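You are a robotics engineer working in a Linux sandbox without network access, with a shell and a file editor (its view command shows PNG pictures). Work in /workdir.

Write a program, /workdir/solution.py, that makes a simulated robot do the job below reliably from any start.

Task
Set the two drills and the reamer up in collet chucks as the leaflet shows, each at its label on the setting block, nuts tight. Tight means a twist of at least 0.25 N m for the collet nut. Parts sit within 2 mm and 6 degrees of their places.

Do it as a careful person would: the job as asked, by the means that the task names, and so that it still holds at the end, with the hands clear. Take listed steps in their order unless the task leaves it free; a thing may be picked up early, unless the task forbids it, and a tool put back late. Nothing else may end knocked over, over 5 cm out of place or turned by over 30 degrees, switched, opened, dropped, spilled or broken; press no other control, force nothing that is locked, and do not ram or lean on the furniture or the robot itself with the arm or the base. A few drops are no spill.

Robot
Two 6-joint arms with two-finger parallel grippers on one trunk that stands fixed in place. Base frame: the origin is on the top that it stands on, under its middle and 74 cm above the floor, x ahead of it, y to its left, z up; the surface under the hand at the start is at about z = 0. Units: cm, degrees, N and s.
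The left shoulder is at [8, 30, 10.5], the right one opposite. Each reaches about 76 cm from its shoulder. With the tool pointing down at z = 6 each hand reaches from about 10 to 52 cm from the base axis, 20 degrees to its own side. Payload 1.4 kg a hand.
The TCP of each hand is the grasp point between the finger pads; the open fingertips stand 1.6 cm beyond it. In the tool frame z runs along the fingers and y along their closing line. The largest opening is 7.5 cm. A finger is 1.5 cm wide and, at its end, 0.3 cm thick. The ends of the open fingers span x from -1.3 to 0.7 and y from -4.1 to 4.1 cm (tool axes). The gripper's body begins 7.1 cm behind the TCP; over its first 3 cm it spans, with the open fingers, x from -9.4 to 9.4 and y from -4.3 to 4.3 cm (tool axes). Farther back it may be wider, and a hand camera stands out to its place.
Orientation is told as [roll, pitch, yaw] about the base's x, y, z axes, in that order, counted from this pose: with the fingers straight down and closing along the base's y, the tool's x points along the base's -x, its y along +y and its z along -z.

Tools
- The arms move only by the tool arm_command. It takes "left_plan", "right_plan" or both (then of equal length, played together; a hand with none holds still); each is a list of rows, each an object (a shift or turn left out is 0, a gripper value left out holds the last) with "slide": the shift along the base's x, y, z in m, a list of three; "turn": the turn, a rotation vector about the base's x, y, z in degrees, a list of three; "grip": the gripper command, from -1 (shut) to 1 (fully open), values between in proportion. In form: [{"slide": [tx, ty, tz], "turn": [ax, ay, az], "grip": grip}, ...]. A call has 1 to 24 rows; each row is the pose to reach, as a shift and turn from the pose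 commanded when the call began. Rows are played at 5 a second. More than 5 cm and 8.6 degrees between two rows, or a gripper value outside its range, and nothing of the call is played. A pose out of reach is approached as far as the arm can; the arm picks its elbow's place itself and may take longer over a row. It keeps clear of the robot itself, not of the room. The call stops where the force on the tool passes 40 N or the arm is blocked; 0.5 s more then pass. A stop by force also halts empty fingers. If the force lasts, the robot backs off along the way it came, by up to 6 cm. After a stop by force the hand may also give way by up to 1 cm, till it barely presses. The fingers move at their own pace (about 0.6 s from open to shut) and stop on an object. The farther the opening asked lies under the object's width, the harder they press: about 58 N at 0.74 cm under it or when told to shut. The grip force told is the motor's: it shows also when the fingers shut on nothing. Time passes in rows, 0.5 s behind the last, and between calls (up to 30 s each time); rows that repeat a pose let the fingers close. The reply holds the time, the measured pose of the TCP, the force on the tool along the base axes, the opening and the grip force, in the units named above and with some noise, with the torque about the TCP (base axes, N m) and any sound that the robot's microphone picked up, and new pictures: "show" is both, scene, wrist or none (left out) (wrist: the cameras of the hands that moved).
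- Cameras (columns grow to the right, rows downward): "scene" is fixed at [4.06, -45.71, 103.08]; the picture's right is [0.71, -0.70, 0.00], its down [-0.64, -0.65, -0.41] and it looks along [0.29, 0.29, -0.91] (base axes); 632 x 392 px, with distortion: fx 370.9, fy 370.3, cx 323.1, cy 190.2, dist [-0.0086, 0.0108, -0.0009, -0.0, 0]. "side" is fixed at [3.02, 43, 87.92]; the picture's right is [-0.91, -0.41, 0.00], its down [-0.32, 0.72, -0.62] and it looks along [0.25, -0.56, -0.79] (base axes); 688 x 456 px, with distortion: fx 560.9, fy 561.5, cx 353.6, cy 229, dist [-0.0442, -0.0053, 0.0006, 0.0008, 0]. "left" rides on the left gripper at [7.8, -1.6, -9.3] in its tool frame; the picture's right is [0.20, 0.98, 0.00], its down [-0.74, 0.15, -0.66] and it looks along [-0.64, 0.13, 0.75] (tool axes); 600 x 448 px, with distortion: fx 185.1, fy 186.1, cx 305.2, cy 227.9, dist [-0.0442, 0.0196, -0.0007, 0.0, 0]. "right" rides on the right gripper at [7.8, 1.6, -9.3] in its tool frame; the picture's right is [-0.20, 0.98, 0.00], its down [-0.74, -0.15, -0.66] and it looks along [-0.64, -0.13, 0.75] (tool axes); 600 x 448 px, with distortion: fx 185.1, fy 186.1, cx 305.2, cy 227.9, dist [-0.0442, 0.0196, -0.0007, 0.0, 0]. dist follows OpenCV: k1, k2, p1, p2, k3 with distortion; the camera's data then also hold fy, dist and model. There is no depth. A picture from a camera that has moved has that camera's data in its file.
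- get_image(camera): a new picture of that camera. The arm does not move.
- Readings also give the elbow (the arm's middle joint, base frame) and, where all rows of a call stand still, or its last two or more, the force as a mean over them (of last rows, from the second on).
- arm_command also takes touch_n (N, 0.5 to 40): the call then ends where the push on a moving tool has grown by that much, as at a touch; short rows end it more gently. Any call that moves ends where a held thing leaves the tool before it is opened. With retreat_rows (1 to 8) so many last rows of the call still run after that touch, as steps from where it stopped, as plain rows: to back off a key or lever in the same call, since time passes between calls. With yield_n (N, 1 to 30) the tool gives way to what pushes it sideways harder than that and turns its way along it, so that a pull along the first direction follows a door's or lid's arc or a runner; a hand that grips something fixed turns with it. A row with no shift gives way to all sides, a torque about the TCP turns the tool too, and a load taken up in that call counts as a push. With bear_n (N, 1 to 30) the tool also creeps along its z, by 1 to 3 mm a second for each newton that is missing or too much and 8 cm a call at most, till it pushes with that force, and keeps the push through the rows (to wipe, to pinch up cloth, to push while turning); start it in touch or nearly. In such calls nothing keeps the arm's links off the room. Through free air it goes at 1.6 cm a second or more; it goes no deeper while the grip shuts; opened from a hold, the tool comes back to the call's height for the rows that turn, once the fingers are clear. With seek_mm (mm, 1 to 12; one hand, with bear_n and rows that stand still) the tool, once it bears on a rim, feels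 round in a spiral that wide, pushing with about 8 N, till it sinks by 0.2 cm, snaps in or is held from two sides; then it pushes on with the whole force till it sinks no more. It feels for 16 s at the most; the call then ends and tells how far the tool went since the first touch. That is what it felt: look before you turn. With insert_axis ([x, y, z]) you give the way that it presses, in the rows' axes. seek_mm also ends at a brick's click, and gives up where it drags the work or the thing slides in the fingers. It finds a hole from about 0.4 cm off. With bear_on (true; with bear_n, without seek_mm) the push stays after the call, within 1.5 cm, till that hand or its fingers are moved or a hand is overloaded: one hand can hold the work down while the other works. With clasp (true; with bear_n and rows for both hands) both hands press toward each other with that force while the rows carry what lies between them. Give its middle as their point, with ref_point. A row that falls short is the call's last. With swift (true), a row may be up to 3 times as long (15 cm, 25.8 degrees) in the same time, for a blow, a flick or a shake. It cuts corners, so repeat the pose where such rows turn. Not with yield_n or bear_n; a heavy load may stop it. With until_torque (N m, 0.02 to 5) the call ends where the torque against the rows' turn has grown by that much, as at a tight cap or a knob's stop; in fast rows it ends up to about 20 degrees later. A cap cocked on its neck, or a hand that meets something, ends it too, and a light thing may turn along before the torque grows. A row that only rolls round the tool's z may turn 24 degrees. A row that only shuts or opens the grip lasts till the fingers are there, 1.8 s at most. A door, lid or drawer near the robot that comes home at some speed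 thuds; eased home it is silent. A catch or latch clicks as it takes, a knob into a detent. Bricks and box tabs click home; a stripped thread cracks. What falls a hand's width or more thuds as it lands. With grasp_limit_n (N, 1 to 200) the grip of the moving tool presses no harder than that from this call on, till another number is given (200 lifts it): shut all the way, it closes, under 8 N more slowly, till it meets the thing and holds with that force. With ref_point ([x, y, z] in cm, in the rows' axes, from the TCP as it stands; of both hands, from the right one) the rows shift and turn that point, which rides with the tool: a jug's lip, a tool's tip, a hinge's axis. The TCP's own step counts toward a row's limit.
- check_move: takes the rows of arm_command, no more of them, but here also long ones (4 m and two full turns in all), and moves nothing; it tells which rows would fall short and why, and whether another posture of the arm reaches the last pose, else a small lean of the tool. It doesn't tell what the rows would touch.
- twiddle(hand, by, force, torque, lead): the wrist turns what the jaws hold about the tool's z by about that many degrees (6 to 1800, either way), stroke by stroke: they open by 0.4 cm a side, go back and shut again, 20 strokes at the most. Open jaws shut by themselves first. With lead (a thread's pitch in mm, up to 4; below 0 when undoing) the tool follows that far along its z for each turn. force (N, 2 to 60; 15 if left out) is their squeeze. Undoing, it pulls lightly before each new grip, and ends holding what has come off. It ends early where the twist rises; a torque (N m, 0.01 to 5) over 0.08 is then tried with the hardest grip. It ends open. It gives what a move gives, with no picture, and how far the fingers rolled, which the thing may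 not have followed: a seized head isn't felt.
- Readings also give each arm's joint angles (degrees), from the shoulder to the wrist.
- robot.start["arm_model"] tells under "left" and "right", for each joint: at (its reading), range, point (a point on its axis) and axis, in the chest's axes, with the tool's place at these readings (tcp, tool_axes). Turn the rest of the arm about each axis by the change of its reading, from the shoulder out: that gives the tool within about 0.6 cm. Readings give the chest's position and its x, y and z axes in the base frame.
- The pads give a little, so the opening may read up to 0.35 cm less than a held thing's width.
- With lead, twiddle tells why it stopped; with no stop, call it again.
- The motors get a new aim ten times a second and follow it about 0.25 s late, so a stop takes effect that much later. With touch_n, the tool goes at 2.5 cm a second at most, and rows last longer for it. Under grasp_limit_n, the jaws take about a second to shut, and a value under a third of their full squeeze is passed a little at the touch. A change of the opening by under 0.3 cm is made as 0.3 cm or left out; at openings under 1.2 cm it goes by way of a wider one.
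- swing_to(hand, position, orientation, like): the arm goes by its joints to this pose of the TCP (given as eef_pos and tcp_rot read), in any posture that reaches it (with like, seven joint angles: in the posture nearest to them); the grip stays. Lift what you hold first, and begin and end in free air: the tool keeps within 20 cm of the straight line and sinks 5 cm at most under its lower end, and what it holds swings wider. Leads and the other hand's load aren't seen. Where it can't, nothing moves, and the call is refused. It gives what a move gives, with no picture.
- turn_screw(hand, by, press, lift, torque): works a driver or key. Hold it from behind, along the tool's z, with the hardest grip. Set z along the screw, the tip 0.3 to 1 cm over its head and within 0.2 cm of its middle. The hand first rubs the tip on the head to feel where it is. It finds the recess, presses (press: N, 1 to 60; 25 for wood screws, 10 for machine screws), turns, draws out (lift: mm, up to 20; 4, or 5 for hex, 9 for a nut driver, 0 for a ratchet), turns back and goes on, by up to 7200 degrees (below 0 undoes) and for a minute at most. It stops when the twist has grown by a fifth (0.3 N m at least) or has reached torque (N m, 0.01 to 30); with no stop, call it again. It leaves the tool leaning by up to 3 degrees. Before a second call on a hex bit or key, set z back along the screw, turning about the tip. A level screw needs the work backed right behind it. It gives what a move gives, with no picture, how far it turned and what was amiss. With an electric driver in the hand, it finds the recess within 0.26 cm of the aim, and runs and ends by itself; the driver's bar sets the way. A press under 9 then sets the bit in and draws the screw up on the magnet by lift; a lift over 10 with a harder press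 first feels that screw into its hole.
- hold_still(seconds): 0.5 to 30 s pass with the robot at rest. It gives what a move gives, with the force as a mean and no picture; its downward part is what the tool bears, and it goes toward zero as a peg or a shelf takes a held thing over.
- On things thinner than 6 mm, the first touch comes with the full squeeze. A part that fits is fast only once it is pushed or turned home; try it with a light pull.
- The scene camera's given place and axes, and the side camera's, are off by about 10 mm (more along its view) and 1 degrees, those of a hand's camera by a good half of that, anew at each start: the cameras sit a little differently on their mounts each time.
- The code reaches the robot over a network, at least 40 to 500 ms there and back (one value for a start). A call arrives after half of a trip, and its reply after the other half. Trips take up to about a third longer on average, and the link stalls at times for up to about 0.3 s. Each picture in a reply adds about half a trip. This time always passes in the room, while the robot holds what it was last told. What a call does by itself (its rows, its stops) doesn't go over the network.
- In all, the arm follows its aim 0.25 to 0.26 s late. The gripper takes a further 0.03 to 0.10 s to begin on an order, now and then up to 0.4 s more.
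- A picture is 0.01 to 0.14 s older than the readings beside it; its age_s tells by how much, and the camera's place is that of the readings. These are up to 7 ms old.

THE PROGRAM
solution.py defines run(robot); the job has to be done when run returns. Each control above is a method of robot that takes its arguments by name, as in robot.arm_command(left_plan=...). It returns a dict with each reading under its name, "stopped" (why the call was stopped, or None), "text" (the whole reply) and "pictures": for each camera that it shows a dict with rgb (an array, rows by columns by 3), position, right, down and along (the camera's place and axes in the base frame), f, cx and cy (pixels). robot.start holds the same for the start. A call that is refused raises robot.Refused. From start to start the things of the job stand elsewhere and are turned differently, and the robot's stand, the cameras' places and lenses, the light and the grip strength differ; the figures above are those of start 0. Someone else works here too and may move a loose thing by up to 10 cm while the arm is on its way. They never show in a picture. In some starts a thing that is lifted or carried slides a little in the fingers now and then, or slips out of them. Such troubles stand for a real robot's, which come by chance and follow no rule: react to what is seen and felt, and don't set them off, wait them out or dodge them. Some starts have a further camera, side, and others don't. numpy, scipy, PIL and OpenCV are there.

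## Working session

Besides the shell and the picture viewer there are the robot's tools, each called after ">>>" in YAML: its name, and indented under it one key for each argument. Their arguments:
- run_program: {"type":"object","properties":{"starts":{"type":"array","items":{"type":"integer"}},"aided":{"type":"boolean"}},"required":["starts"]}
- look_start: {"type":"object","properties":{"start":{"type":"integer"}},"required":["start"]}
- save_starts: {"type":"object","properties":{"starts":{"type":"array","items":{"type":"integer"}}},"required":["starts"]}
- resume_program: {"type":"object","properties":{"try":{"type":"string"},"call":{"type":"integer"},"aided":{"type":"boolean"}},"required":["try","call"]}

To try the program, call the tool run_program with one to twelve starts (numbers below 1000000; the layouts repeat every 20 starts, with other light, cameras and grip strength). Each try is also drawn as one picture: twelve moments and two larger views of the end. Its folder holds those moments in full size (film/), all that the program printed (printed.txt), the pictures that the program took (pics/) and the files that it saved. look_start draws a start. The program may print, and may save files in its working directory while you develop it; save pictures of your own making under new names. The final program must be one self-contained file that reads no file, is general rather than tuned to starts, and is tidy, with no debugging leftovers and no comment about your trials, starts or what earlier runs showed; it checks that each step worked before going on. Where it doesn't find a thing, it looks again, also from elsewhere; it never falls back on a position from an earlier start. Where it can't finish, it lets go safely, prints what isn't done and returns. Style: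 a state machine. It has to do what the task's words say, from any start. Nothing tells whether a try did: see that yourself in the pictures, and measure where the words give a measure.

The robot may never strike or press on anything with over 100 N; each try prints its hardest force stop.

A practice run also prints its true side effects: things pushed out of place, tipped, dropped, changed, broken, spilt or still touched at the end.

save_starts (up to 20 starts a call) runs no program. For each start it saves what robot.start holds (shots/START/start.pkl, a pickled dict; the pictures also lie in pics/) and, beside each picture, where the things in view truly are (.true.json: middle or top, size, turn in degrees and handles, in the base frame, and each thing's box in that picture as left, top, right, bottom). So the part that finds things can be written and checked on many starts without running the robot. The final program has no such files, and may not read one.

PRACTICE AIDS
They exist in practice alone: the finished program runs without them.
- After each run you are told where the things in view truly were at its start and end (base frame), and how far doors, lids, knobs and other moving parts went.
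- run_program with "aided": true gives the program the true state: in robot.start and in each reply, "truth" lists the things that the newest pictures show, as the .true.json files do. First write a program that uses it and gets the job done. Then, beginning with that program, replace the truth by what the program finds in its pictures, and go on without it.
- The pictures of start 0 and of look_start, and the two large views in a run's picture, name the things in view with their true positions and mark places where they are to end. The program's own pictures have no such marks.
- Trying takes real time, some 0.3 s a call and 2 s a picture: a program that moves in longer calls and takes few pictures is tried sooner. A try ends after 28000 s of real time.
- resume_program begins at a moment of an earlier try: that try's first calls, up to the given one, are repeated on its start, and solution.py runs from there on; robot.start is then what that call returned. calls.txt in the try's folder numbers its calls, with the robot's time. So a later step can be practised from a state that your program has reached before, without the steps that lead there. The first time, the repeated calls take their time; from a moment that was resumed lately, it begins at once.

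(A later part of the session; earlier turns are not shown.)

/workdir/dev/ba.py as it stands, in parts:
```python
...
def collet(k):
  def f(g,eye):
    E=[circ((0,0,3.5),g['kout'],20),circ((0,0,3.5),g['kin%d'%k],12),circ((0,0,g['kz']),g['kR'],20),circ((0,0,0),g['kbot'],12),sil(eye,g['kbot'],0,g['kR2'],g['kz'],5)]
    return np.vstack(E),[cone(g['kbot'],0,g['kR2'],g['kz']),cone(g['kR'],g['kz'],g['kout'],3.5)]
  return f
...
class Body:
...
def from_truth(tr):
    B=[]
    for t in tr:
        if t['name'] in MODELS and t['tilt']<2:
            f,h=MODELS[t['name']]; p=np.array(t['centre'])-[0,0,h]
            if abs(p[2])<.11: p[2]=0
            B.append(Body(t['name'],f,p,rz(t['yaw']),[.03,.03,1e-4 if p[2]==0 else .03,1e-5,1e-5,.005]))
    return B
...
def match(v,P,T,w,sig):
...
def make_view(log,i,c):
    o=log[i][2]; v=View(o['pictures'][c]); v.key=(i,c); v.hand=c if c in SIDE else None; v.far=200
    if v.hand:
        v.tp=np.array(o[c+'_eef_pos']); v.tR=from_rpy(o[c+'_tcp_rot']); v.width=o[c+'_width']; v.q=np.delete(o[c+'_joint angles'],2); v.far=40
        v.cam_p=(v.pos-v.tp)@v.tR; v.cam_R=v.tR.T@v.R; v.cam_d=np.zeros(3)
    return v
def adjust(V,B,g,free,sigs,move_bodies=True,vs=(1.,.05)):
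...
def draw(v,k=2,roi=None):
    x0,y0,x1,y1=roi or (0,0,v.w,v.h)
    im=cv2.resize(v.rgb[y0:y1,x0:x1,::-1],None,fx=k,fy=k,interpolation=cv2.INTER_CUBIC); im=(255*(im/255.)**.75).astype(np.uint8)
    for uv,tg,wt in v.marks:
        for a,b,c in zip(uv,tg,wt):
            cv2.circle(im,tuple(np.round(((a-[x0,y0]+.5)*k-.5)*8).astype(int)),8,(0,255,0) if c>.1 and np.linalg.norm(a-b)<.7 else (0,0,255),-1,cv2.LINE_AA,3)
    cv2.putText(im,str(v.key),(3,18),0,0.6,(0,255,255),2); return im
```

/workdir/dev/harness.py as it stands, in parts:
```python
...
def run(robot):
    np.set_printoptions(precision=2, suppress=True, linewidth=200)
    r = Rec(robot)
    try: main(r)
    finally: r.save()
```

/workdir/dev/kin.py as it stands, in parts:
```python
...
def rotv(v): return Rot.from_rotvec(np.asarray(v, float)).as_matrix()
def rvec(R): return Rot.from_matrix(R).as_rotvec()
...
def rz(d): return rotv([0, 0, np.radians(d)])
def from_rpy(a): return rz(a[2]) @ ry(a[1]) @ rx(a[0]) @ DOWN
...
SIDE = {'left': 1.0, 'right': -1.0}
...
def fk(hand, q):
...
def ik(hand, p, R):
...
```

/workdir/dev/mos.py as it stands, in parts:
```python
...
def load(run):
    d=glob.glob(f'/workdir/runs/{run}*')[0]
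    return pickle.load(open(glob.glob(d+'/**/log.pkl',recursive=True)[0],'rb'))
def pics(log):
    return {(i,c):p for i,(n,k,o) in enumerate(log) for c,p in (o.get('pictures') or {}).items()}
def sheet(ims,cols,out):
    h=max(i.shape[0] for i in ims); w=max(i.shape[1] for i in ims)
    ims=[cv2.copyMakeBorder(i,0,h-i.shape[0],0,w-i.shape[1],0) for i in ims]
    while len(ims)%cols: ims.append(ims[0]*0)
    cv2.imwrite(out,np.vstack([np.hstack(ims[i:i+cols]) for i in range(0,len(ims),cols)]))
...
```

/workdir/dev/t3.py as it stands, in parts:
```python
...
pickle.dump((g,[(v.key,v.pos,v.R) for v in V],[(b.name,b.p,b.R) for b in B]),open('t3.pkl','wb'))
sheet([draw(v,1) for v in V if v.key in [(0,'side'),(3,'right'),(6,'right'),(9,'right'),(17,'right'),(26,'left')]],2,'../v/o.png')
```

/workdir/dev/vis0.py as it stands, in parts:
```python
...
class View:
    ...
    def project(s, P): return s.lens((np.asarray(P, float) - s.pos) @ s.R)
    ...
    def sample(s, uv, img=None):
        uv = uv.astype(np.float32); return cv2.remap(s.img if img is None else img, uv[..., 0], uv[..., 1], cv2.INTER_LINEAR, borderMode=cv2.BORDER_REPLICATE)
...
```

```bash
cd /workdir
cd dev && cat > g1.py <<'EOF'
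from ba import *
import os
groups=[]
def tv(o,h):
    v=View(o['pictures'][h]); tp=np.array(o[h+'_eef_pos']); tR=from_rpy(o[h+'_tcp_rot']); v.width=o[h+'_width']; v.hand=h
    v.p_in=(v.pos-tp)@tR; v.R_in=tR.T@v.R; return v
for s in sorted(os.listdir('../shots'),key=int):
    if int(s) in(0,1,4,8,10): continue
    o=pickle.load(open(f'../shots/{s}/start.pkl','rb'))
    for h in SIDE: groups.append([tv(o,h)])
for run in['003_start0','004_start1','004_start4','004_start8','004_start10']:
    log=load(run)
    for h in SIDE: groups.append([tv(o,h) for n,k,o in log if h in (o.get('pictures') or {})][:16 if run[2]=='4' else 30])
for h in SIDE:
    vs=[v for G in groups for v in G if v.hand==h and len(G)>1]
    p=np.mean([v.p_in for v in vs],0); R=Rot.from_matrix([v.R_in for v in vs]).mean().as_matrix(); print(h,p.round(3),np.std([v.p_in for v in vs],0).round(3)); np.set_printoptions(precision=4); print(R.T); np.set_printoptions(precision=2)
    for G in groups:
        for v in G:
            if v.hand==h: v.pos0=p.copy(); v.R0=R.copy(); v.pos=p.copy(); v.R=R.copy()
# (carrier, a, b, n, min width); carrier -1: finger A, +1: finger B, 0: body.  tangent sense so that outside is to the right
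E0=[(-1,(.75,-2.1,-4.6),(.75,-.85,-1.4),10,0),(-1,(.75,-.66,-.7),(.75,-.3,1.1),5,0),(-1,(.75,-2.35,-6.5),(.75,-2.22,-5.1),5,0),
    (-1,(-.4,0,.7),(-4.7,0,-4.2),12,3),(-1,(.6,-.22,1.45),(.5,-.05,1.48),2,3),
    (1,(.75,.3,1.1),(.75,.66,-.7),5,0),(1,(.75,.85,-1.4),(.75,2.3,-5.7),12,0),(1,(-5.5,0,-5.2),(-.4,0,.7),12,5.5),(1,(.5,.05,1.48),(.6,.22,1.45),2,3),
    (1,(0,2.4,-6.1),(-3,2.4,-6.1),6,5.5),(-1,(.6,1.8,-6.3),(.6,3.3,-6.3),4,7),(0,(-8,.3,-7.2),(-8,3.3,-7.2),6,7),
    (0,(-3.4,-2.9,-12.4),(-3.4,-2.9,-11.4),5,0),(0,(-4.2,2.9,-11.4),(-4.2,2.9,-12.4),5,0)]
X=np.array([[e[1],e[2]] for e in E0],float); X0=X.copy()
def pts(v,X):
    out=[];ids=[];ts=[]; m=np.array([1,-SIDE[v.hand],1])
    for i,e in enumerate(E0):
        if v.width<e[4]: continue
        t=np.linspace(0,1,e[3]); a,b=(X[i]+[0,e[0]*v.width/2,0])*m
        out.append(np.c_[a+(b-a)*t[:,None],np.tile((b-a)/np.linalg.norm(b-a)*m[1],(e[3],1))]); ids+=[i]*e[3]; ts+=list(t)
    return np.vstack(out),np.array(ids),np.array(ts),m
def coarse(G):
    v=G[0]; E,_,_,_=pts(v,X); P,T=E[:,:3],E[:,3:]; gray=cv2.GaussianBlur(v.img.mean(2),(0,0),1.5); gx=cv2.Sobel(gray,-1,1,0)/8; gy=cv2.Sobel(gray,-1,0,1)/8; gg=np.dstack([gx,gy])
    uv=v.project(P); t=v.project(P+T*.02)-uv; t/=np.linalg.norm(t,axis=1)[:,None]; n=np.c_[t[:,1],-t[:,0]]
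    r=np.arange(-1.2,1.21,.12); D=np.stack(np.meshgrid(r,r,r),-1).reshape(-1,3)
    s=(v.sample(v.project(P[None]-D[:,None]),gg)*n).sum(2); s=np.clip(s,0,4).mean(1); d=D[s.argmax()]
    for u in G: u.pos=u.pos0+d
def step(sig,free):
    N=6*len(groups)+X.size; A=np.zeros((N,N)); y=np.zeros(N); res={}
    for ig,G in enumerate(groups):
        for v in G:
            E,ids,ts,m=pts(v,X); P=E[:,:3]; tg,n,wt=match(v,P,-E[:,3:],np.tile(DARK,(len(P),1)),sig); uv=v.project(P); r=((tg-uv)*n).sum(1); v.marks=[(uv,tg,wt)]; v.key=ig
            for i in set(ids): res.setdefault(i,[]).extend(r[(ids==i)&(wt>.2)])
            wt=wt/(1+(r/(.5*sig))**2)**2/.3**2/4/len(G)**.5
            D=np.stack([((v.project(P+e*1e-3)-uv)*n).sum(1)/1e-3 for e in np.eye(3)],1); JX=np.zeros((len(P),)+X.shape); k=np.arange(len(P))
            JX[k,ids,0]=D*m*(1-ts)[:,None]; JX[k,ids,1]=D*m*ts[:,None]
            J=np.hstack([-D,-np.cross(P-v.pos,D),JX.reshape(len(P),-1)]); idx=np.r_[6*ig:6*ig+6,6*len(groups):N]; A[np.ix_(idx,idx)]+=J.T@(J*wt[:,None]); y[idx]+=J.T@(wt*r)
        v=G[0]; s=np.repeat([.35,.007],3); i=np.arange(6*ig,6*ig+6); A[i,i]+=1/s**2; y[i]+=np.r_[v.pos0-v.pos,rvec(v.R0@v.R.T)]/s**2
    i=np.arange(6*len(groups),N); A[i,i]+=1/free**2; y[i]+=(X0-X).ravel()/free**2
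    x=np.linalg.solve(A,y)
    for ig,G in enumerate(groups):
        for v in G: v.pos=v.pos+x[6*ig:6*ig+3]; v.R=rotv(x[6*ig+3:6*ig+6])@v.R
    X[:]+=x[6*len(groups):].reshape(X.shape); return res
for rep in range(2):
    for G in groups:
        for v in G: v.R=v.R0.copy(); v.pos=v.pos0.copy()
        coarse(G)
    for sg,fr in([(4,.1),(4,.2),(3,.3),(3,.4),(2,.4),(2,.4),(1.5,.4),(1,.4),(1,.4)]): res=step(sg,fr)
for i,e in enumerate(E0): print(e[0],X[i].round(2).tolist(),len(res[i]),np.round(np.median(np.abs(res[i])),2))
D=np.array([np.r_[G[0].pos-G[0].pos0,np.degrees(rvec(G[0].R@G[0].R0.T))] for G in groups]); print(D.mean(0),D.std(0)); print(D[-10:]); print(np.linalg.norm(D[:,:3],axis=1))
sheet([draw(v,2,(140,180,470,448)) for v in(groups[-1][0],groups[-2][1],groups[-3][3],groups[5][0])],2,'../v/o.png')
pickle.dump(X,open('g1.pkl','wb'))
EOF
time python3 g1.py
```

```text
left [ 7.78 -1.64 -9.39] [0.05 0.03 0.03]
[[ 0.2022  0.9793 -0.0004]
 [-0.7387  0.1522 -0.6566]
 [-0.643   0.1331  0.7542]]
right [ 7.74  1.57 -9.34] [0.04 0.03 0.02]
[[-0.2037  0.979  -0.0003]
 [-0.7384 -0.1538 -0.6566]
 [-0.6429 -0.1335  0.7542]]
-1 [[0.77, -2.0, -4.64], [0.77, -0.68, -1.47]] 2002 0.09
-1 [[0.75, -0.54, -0.72], [0.76, -0.21, 1.08]] 1049 0.12
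-1 [[0.63, -2.29, -6.51], [0.65, -2.27, -5.1]] 1046 0.14
-1 [[-0.82, 0.01, 1.08], [-5.17, -0.25, -3.76]] 2339 0.18
-1 [[0.61, -0.07, 1.42], [0.5, -0.05, 1.48]] 381 0.13
1 [[0.74, 0.19, 1.08], [0.73, 0.52, -0.73]] 1053 0.1
1 [[0.75, 0.67, -1.48], [0.77, 2.39, -5.66]] 2529 0.1
1 [[-6.05, 0.22, -4.68], [-0.79, -0.12, 1.05]] 2120 0.16
1 [[0.6, -0.05, 1.42], [0.7, 0.1, 1.35]] 362 0.13
1 [[-0.0, 2.29, -6.27], [-3.0, 2.32, -6.25]] 988 0.09
-1 [[0.76, 1.78, -6.41], [0.86, 3.28, -6.49]] 400 0.23
0 [[-7.94, 0.3, -7.02], [-7.94, 3.3, -7.0]] 247 0.99
0 [[-3.45, -2.84, -12.4], [-3.42, -2.82, -11.4]] 53 0.96
0 [[-4.15, 2.87, -11.4], [-4.16, 2.96, -12.4]] 88 1.42
[ 0.01  0.13 -0.01 -0.05 -0.   -0.05] [0.44 0.25 0.52 0.29 0.27 0.19]
[[ 0.32  0.05 -0.36 -0.25  0.24 -0.02]
 [-0.14  0.34 -0.07 -0.84 -0.11  0.13]
 [ 0.08  0.13  0.06 -0.28 -0.17 -0.29]
 [-0.13 -0.13 -0.11 -0.22  0.72 -0.1 ]
 [ 0.29 -0.17  0.24 -0.41 -0.02  0.21]
 [ 0.43  0.42 -0.66 -0.25  0.18  0.01]
 [-0.52  0.03  0.05 -0.15 -0.02  0.21]
 [ 0.32  0.45 -0.37 -1.08 -0.06  0.43]
 [-0.42  0.1  -0.39 -0.82 -0.07  0.25]
 [ 0.03 -0.31  0.06  0.31  0.53  0.29]]
[0.89 1.19 0.94 0.79 0.56 1.03 0.68 0.82 0.75 0.28 0.61 0.22 0.48 0.84 0.44 0.19 1.05 1.41 1.18 0.49 0.49 0.42 0.19 0.56 0.5  0.82 0.33 0.61 1.26 1.32 1.2  1.09 0.54 1.34 0.34 0.41 0.45 0.76 0.4  0.35 0.38 0.31 0.8
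 0.89 1.56 0.38 0.75 0.4  0.87 0.27 0.27 1.1  0.6  0.04 0.97 0.69 0.37 0.58 0.76 0.33 0.49 0.37 0.16 0.22 0.41 0.89 0.53 0.67 0.59 0.32]
real	0m14.179s
user	0m12.430s
sys	0m2.232s
```

View /workdir/v/o.png

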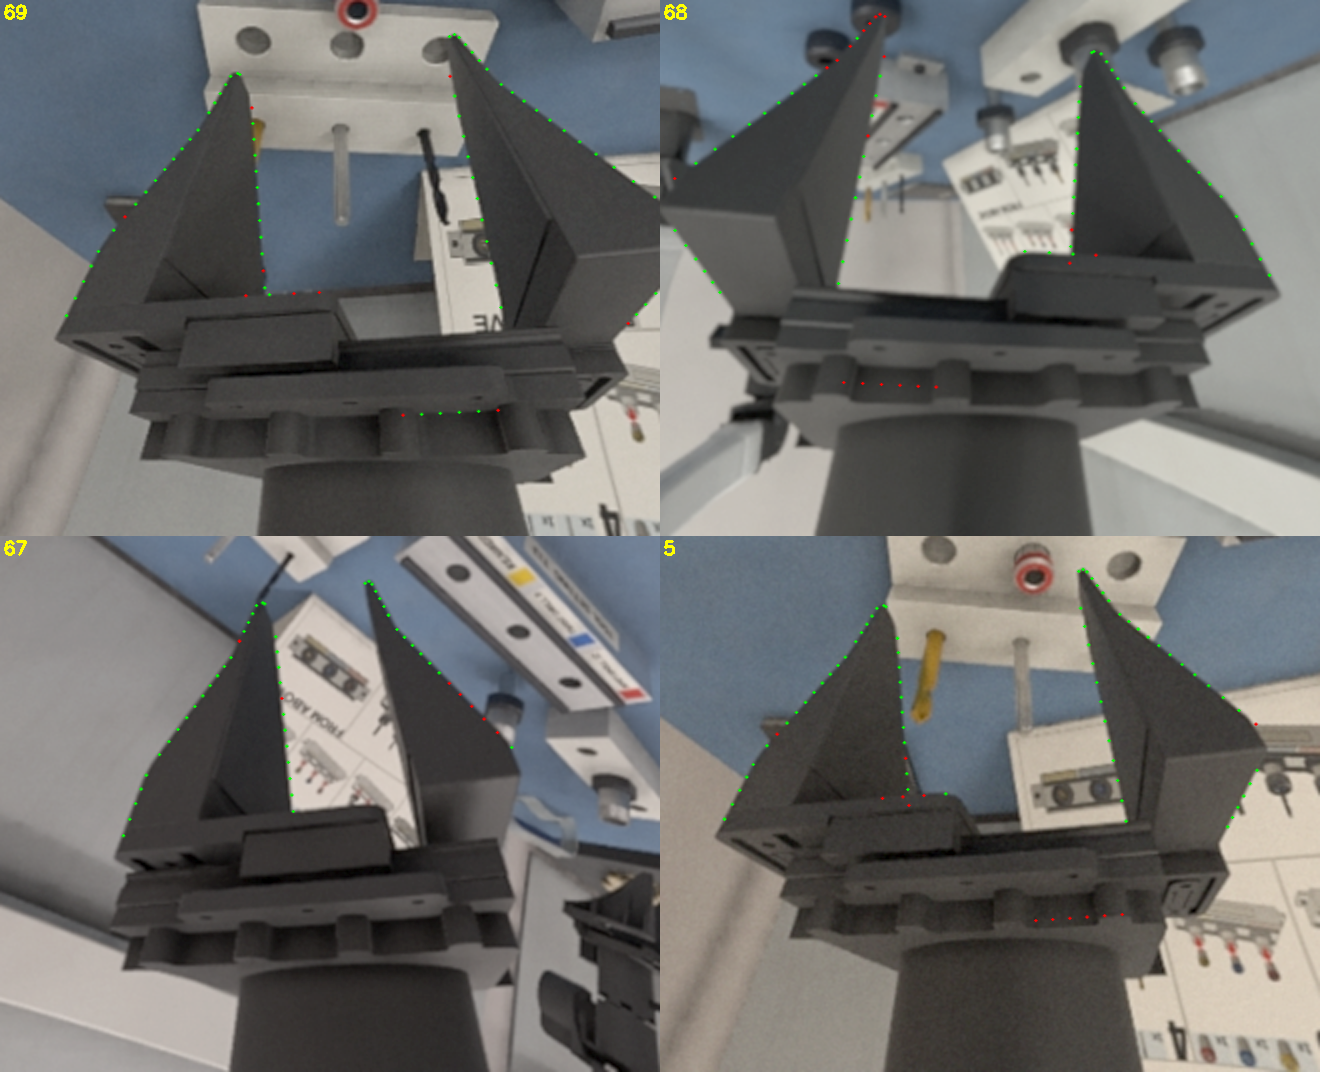

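```bash
cd /workdir/dev && cat > t5.py <<'EOF'
from ba import *
np.set_printoptions(precision=3)
for run in['003_start0','004_start1','004_start4']:
  log=load(run)
  for h in SIDE:
    D=[]
    for i,(n,k,o) in enumerate(log):
        if h in (o.get('pictures') or {}):
            v=make_view(log,i,h); p,R,_=fk(h,v.q); D.append(np.r_[v.cam_p,np.degrees(rvec(v.cam_R))-0,v.tp-p,np.degrees(rvec(v.tR@R.T)),(v.pos-p)@R,o['chest position']])
    D=np.array(D); print(run,h); print(D.mean(0)); print(D.std(0))
EOF
python3 t5.py; grep -A3 "^19 \|^20 \|^21 \|^22 " ../runs/003_start0/printed.txt >/dev/null; python3 - <<'EOF'
import sys; sys.path.insert(0,'/workdir/dev')
from mos import *
log=load('003')
for i in range(19,24): o=log[i][2]; print(o['right_eef_pos'],o['right_tcp_rot'],o['right_joint angles'],o['pictures']['right']['position'],o['pictures']['right']['along'],o['left_eef_pos'])
EOF
```

```text
003_start0 left
[  7.801  -1.663  -9.404 -34.347 -27.914  74.767   0.005   0.003   0.007   0.017  -0.005   0.006   7.797  -1.663  -9.41    0.      0.     10.47 ]
[0.023 0.034 0.017 0.043 0.017 0.03  0.015 0.023 0.021 0.046 0.038 0.044 0.019 0.029 0.025 0.    0.    0.   ]
003_start0 right
[  7.733   1.553  -9.338 -29.505 -36.2    96.913   0.001   0.006  -0.004   0.003  -0.002   0.      7.732   1.559  -9.334   0.      0.     10.47 ]
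[0.028 0.022 0.016 0.052 0.049 0.031 0.017 0.02  0.026 0.031 0.051 0.059 0.031 0.02  0.017 0.    0.    0.   ]
004_start1 left
[  7.75   -1.647  -9.372 -34.286 -27.991  74.739  -0.003   0.003  -0.001   0.005  -0.001   0.002   7.756  -1.644  -9.373   0.01   -0.02   10.51 ]
[0.047 0.028 0.023 0.056 0.068 0.036 0.022 0.015 0.017 0.046 0.036 0.054 0.05  0.028 0.024 0.    0.    0.   ]
004_start1 right
[  7.739   1.585  -9.331 -29.416 -36.256  96.873  -0.007  -0.007   0.001   0.011   0.004   0.002   7.748   1.579  -9.334   0.01   -0.02   10.51 ]
[0.03  0.02  0.018 0.044 0.071 0.034 0.017 0.013 0.02  0.038 0.035 0.047 0.031 0.023 0.025 0.    0.    0.   ]
004_start4 left
[  7.783  -1.623  -9.389 -34.392 -27.936  74.787   0.004   0.004   0.005   0.007   0.003  -0.006   7.779  -1.618  -9.396   0.01    0.01   10.5  ]
[0.04  0.032 0.021 0.08  0.053 0.027 0.019 0.018 0.023 0.066 0.039 0.062 0.034 0.031 0.025 0.    0.    0.   ]
004_start4 right
[  7.761   1.577  -9.337 -29.557 -36.238  96.91    0.005   0.001   0.005  -0.015  -0.     -0.003   7.755   1.579  -9.34    0.01    0.01   10.5  ]
[0.03  0.031 0.015 0.057 0.081 0.043 0.019 0.015 0.022 0.043 0.055 0.045 0.03  0.029 0.017 0.    0.    0.   ]
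[34.09, -9.96, 13.89] [0.0, -10.0, 35.5] [35.5, 16.7, 0.0, 81.3, 72.0, 90.0, -0.1] [ 25.68 -14.09  21.75] [ 0.6994  0.3358 -0.6311] [39.87, 29.77, 13.18]
[34.12, -9.95, 13.96] [0.0, -10.0, 35.6] [35.5, 16.7, 0.0, 81.1, 72.2, 90.0, -0.1] [ 25.69 -14.07  21.81] [ 0.6992  0.3359 -0.6311] [39.87, 29.78, 13.18]
[34.12, -9.95, 13.96] [0.0, -10.0, 35.6] [35.5, 16.7, 0.0, 81.1, 72.2, 90.0, -0.1] [ 25.69 -14.07  21.81] [ 0.6992  0.3359 -0.6311] [39.87, 29.78, 13.18]
[34.12, -9.95, 13.96] [0.0, -10.0, 35.6] [35.5, 16.7, 0.0, 81.1, 72.2, 90.0, -0.1] [ 25.69 -14.07  21.81] [ 0.6992  0.336  -0.631 ] [39.87, 29.78, 13.18]
[34.12, -9.95, 13.96] [0.0, -10.0, 35.6] [35.5, 16.7, 0.0, 81.1, 72.2, 90.0, -0.1] [ 25.69 -14.07  21.81] [ 0.6992  0.336  -0.631 ] [39.87, 29.78, 13.18]
```

```bash
cd /workdir/dev && cat > t6.py <<'EOF'
from ba import *
from scipy.optimize import least_squares
import sys
g=pickle.load(open('t3.pkl','rb'))[0]
def find_block(v):
    im=cv2.GaussianBlur(v.img,(0,0),.7)+3; r,gr,b=[im[...,i] for i in range(3)]
    maps=[np.log(r/np.maximum(gr,b)),np.log(b/np.maximum(r,gr)),np.log(np.minimum(r,gr)/b)]
    X=np.stack(np.meshgrid(np.arange(15,55,.3),np.arange(-40,10,.3)),-1).reshape(-1,2); best=(-9,)
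    for yaw in range(-130,-20,2):
        R=rz(yaw); s=[v.sample(v.project(np.c_[X,0*X[:,0]]+R@[k*8.5-3,-3.94,4.8]).reshape(134,-1,2),maps[k+1]).ravel() for k in(-1,0,1)]
        s=np.min(s,0)+.2*np.sum(s,0); j=s.argmax()
        if s[j]>best[0]: best=(s[j],X[j],yaw)
    return best
out={}
for run in['004_start1','004_start4','004_start8','004_start10']:
    log=load(run); tr={}
    for n,k,o in log:
        for t in o.get('truth',[]): tr[(t['name'],tuple(t['centre']))]=t
    B=from_truth(tr.values()); V=[make_view(log,i,c) for (i,c) in pics(log) if i>0 or c in SIDE]
    S=[v for v in V if not v.hand]
    for v in S:
        best=None
        for du in(-8,0,8):
          for dv in(-8,0,8):
            v.pos=v.pos0.copy(); v.R=v.R0@rotv(np.array([du,dv,0])/v.f[0]); r=adjust([v],B,g,[],[6,5,3,3,2,1.5,1],False,(1.5,.02))
            if best is None or r[1]>best[0]: best=(r[1],v.pos,v.R)
        _,v.pos,v.R=best
    s,p,yaw=find_block(S[0]); blk=Body('block',block,(*p,0),rz(yaw),[2,2,1e-4,1e-5,1e-5,.1]); B.append(blk); adjust(S,B,g,[],[2,2,1,1],True,(1.5,.02)); print(run,s,blk.p,np.degrees(rvec(blk.R)))
    for h in SIDE:
        H=[v for v in V if v.hand==h]
        def model(x,v):
            q=ik(v.hand,v.tp,v.tR); p,R,_=fk(v.hand,q+x[6:12]); cp=p+R@(v.cam_p+x[12:15]); cR=R@rotv(np.radians(x[15:18]))@v.cam_R
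            b=np.array([6,30*SIDE[h],0]); Rb=rotv(np.radians(x[3:6])); return b+Rb@(cp-b)+x[:3],Rb@cR
        res=lambda x,H:np.array([np.r_[(v.pos-model(x,v)[0])@v.tR,np.degrees(rvec(v.R@model(x,v)[1].T))@v.tR] for v in H])
        x=np.zeros(18); sig=np.r_[[.5]*3,[.5]*3,[1.5]*6,[.4]*3,[.5]*3]
        for rep in range(3):
            for v in H:
                best=None; v.cam_d=x[12:15]
                for du,dv in ([(0,0),(-10,0),(10,0),(0,10),(0,-10)] if rep==0 else [(0,0)]):
                    v.pos,v.R=model(x,v); v.R=v.R@rotv(np.array([du,dv,0])/185); r=adjust([v],B,g,[],[8,6,4,3,2,1.5,1] if rep==0 else [3,2,1.5,1,1],False,(1,.05))
                    if best is None or r[1]>best[0]: best=(r[1],v.pos,v.R,r[2][:6])
                v.n,v.pos,v.R,v.sd=best
            good=[v for v in H if v.n>120]
            x=least_squares(lambda x:np.r_[(res(x,good)/[.05,.05,.05,.2,.2,.2]).ravel(),x/sig],x,loss='cauchy',f_scale=2).x
    adjust(V,B,g,[],[1,1,.8],True,(1,.05))
    out[run]=[(v.key,v.tp,v.tR,v.cam_p,v.cam_R,v.pos,v.R,v.n,v.sd) for v in V if v.hand],[(b.name,b.p,b.R) for b in B]
pickle.dump(out,open('t6.pkl','wb'))
EOF
time python3 t6.py
cat > t7.py <<'EOF'
from ba import *
from scipy.optimize import least_squares
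out=pickle.load(open('t6.pkl','rb'))
for run,(VV,_) in out.items():
  for h in SIDE:
    H=[v for v in VV if v[0][1]==h and v[7]>150]; Q=[ik(h,v[1],v[2]) for v in H]; cp=np.mean([v[3] for v in H],0); cR=Rot.from_matrix([v[4] for v in H]).mean().as_matrix()
    def res(x,mode):
        o=[]
        for v,q in zip(H,Q):
            dq=x[6:12].copy()
            if mode>=1: dq+=x[18:24]*(q-[0,0,100,70,90,0])/57.3
            p,R,_=fk(h,q+dq); c=p+R@(cp+x[12:15]); C=R@rotv(np.radians(x[15:18]))@cR
            b=np.array([6,30*SIDE[h],0]); Rb=rotv(np.radians(x[3:6])); c=b+Rb@(c-b)+x[:3]; C=Rb@C
            w=rvec(v[6]@C.T); t=v[5]-c+np.cross(w,p-c)
            A=rz(-SIDE[h]*q[0]); o.append(np.r_[t@A,np.degrees(w)@A])
        return np.array(o)
    sig=np.r_[[.5]*3,[.5]*3,[1.5]*6,[.45]*3,[.3]*3,[.7]*6]
    for mode in (0,1):
        x=least_squares(lambda x:np.r_[(res(x,mode)/[.03,.03,.03,.12,.12,.12]).ravel(),x/sig],np.zeros(24),loss='cauchy',f_scale=3).x
        r=res(x,mode); print(run,h,len(H),'mad',1.48*np.median(np.abs(r),0),'max',np.abs(r).max(0)); 
        print('     ',x[:6],x[6:12],x[12:18],x[18:] if mode else '')
EOF
python3 t7.py
```

```text
004_start1 1.047472 [ 30.94 -18.03  -0.  ] [ -0.     0.   -90.01]
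004_start4 0.9894626 [ 30.98 -18.    -0.  ] [ -0.    -0.   -90.03]
004_start8 1.084151 [ 30.94 -18.01  -0.  ] [  0.     0.   -90.02]
004_start10 1.1253202 [ 30.95 -18.02  -0.  ] [ -0.   0. -90.]
004_start1 left 25 mad [0.04 0.07 0.04 0.18 0.14 0.14] max [0.14 0.11 0.12 0.39 0.35 0.3 ]
      [-0.71  0.08 -0.19  0.26 -0.78 -0.15] [-0.19  0.65 -0.5  -1.44  0.08  1.25] [ 0.16  0.16 -0.14 -0.33 -0.21 -0.07] 
004_start1 left 25 mad [0.04 0.04 0.03 0.14 0.14 0.16] max [0.11 0.12 0.12 0.29 0.34 0.26]
      [-0.6   0.   -0.2   0.12 -1.02 -0.16] [-0.24  0.76 -0.51 -1.25  0.06  1.24] [ 0.16  0.16 -0.07 -0.29 -0.18 -0.07] [ 0.02  0.28  0.03 -0.37 -0.31 -0.11]
004_start1 right 26 mad [0.03 0.06 0.03 0.13 0.12 0.13] max [0.09 0.12 0.19 0.25 0.43 0.43]
      [-0.57  0.2  -0.15  0.16 -0.76  0.1 ] [ 0.43  0.36  0.12 -1.65  2.06  0.46] [-0.09 -0.04 -0.31 -0.26  0.63  0.02] 
004_start1 right 26 mad [0.03 0.07 0.02 0.06 0.15 0.11] max [0.08 0.12 0.15 0.24 0.39 0.38]
      [-0.52  0.23 -0.11  0.18 -0.9   0.12] [ 0.41  0.41  0.05 -1.43  2.09  0.47] [-0.1  -0.04 -0.2  -0.27  0.67  0.02] [ 0.    0.18 -0.1  -0.64 -0.38 -0.06]
004_start4 left 25 mad [0.05 0.06 0.03 0.13 0.11 0.13] max [0.19 0.11 0.1  0.34 0.4  0.25]
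      [ 0.55 -0.07 -0.23  0.35 -0.06 -0.08] [-0.09 -0.37  0.26  1.36  0.79  2.17] [ 0.32 -0.28  0.02 -0.37 -0.1  -0.05] 
004_start4 left 25 mad [0.04 0.05 0.03 0.13 0.09 0.13] max [0.14 0.11 0.11 0.33 0.25 0.28]
      [ 0.63 -0.1  -0.27  0.29 -0.23 -0.06] [-0.11 -0.28  0.18  1.54  0.75  2.16] [ 0.31 -0.28  0.07 -0.34 -0.07 -0.05] [ 0.01  0.41  0.18 -0.27 -0.17 -0.07]
004_start4 right 3 mad [0.05 0.01 0.01 0.1  0.18 0.14] max [0.21 0.01 0.01 0.08 1.04 0.17]
      [-0.25  0.91  0.01 -0.17  0.62 -0.14] [-1.45 -1.11  0.58  0.31  0.2   0.94] [ 0.14 -0.23 -0.3  -0.31 -0.74  0.06] 
004_start4 right 3 mad [0.03 0.01 0.03 0.09 0.25 0.08] max [0.02 0.01 0.04 0.12 0.25 0.1 ]
      [ 0.26  0.97 -0.24 -0.05  0.39 -0.09] [-0.93 -0.73  1.75  0.5   0.47  1.71] [-0.22 -0.28 -0.68 -0.2  -0.09  0.08] [ 0.6   5.67  1.04 -0.06 -0.14 -0.26]
004_start8 left 24 mad [0.04 0.04 0.02 0.14 0.11 0.15] max [0.07 0.13 0.08 0.32 0.34 0.25]
      [ 0.86  0.07 -0.08  0.31 -0.41 -0.09] [ 0.29  0.09  0.55  1.55  0.77 -1.5 ] [-0.49 -0.06 -0.12 -0.17 -0.03  0.06] 
004_start8 left 24 mad [0.04 0.04 0.02 0.13 0.05 0.09] max [0.07 0.1  0.07 0.21 0.32 0.22]
      [ 0.96 -0.03 -0.08  0.07 -0.67 -0.09] [ 0.27  0.29  0.5   1.74  0.78 -1.5 ] [-0.48 -0.06 -0.04 -0.14 -0.    0.06] [ 0.    0.12 -0.08 -0.31 -0.36 -0.15]
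004_start8 right 5 mad [0.04 0.04 0.05 0.09 0.16 0.84] max [0.06 0.05 0.47 0.54 0.91 0.97]
      [ 0.35 -0.42  0.55 -1.93 -0.29 -0.24] [-2.17 -0.2  -0.33  0.37 -2.74 -0.26] [ 0.59  0.16 -0.   -1.24 -0.21 -0.03] 
004_start8 right 5 mad [0.03 0.03 0.01 0.1  0.05 0.13] max [0.05 0.04 0.45 0.42 0.86 0.3 ]
      [ 0.33 -0.35  0.74 -1.84 -0.27 -0.19] [-2.19 -0.14 -0.15  0.32 -2.68 -0.33] [ 0.6   0.18  0.13 -1.07 -0.43 -0.03] [-0.01  0.3   0.55  0.05 -0.16  0.62]
004_start10 left 24 mad [0.05 0.04 0.03 0.14 0.22 0.16] max [0.16 0.18 0.09 0.34 0.51 0.25]
      [ 0.46  0.03 -0.06  0.29 -0.4  -0.16] [ 0.11  0.21  0.28  0.96  1.09 -0.47] [-0.42 -0.02 -0.49 -0.93 -0.1   0.03] 
004_start10 left 24 mad [0.05 0.05 0.04 0.16 0.16 0.09] max [0.13 0.18 0.08 0.28 0.37 0.29]
      [ 0.63 -0.08 -0.05  0.11 -0.62 -0.08] [ 0.09  0.17  0.5   1.06  1.1  -0.43] [-0.43 -0.02 -0.44 -0.92 -0.03  0.02] [ 0.21  0.54  0.03 -0.21 -0.28 -0.08]
004_start10 right 26 mad [0.04 0.06 0.02 0.11 0.12 0.12] max [0.21 0.13 0.05 0.2  0.42 0.23]
      [-0.09  0.13 -0.26  0.03 -1.17 -0.05] [-0.14  0.81  0.12 -0.63 -0.09 -1.13] [ 0.05 -0.29 -0.17  0.3   0.46 -0.02] 
004_start10 right 26 mad [0.04 0.05 0.02 0.09 0.12 0.1 ] max [0.21 0.1  0.04 0.14 0.41 0.21]
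      [-0.03  0.14 -0.24  0.05 -1.28 -0.02] [-0.17  0.81  0.01 -0.39 -0.07 -1.1 ] [ 0.04 -0.29 -0.07  0.3   0.49 -0.02] [ 0.08  0.08 -0.06 -0.45 -0.28 -0.01]
real	6m0.871s
user	6m0.592s
sys	0m1.124s
```

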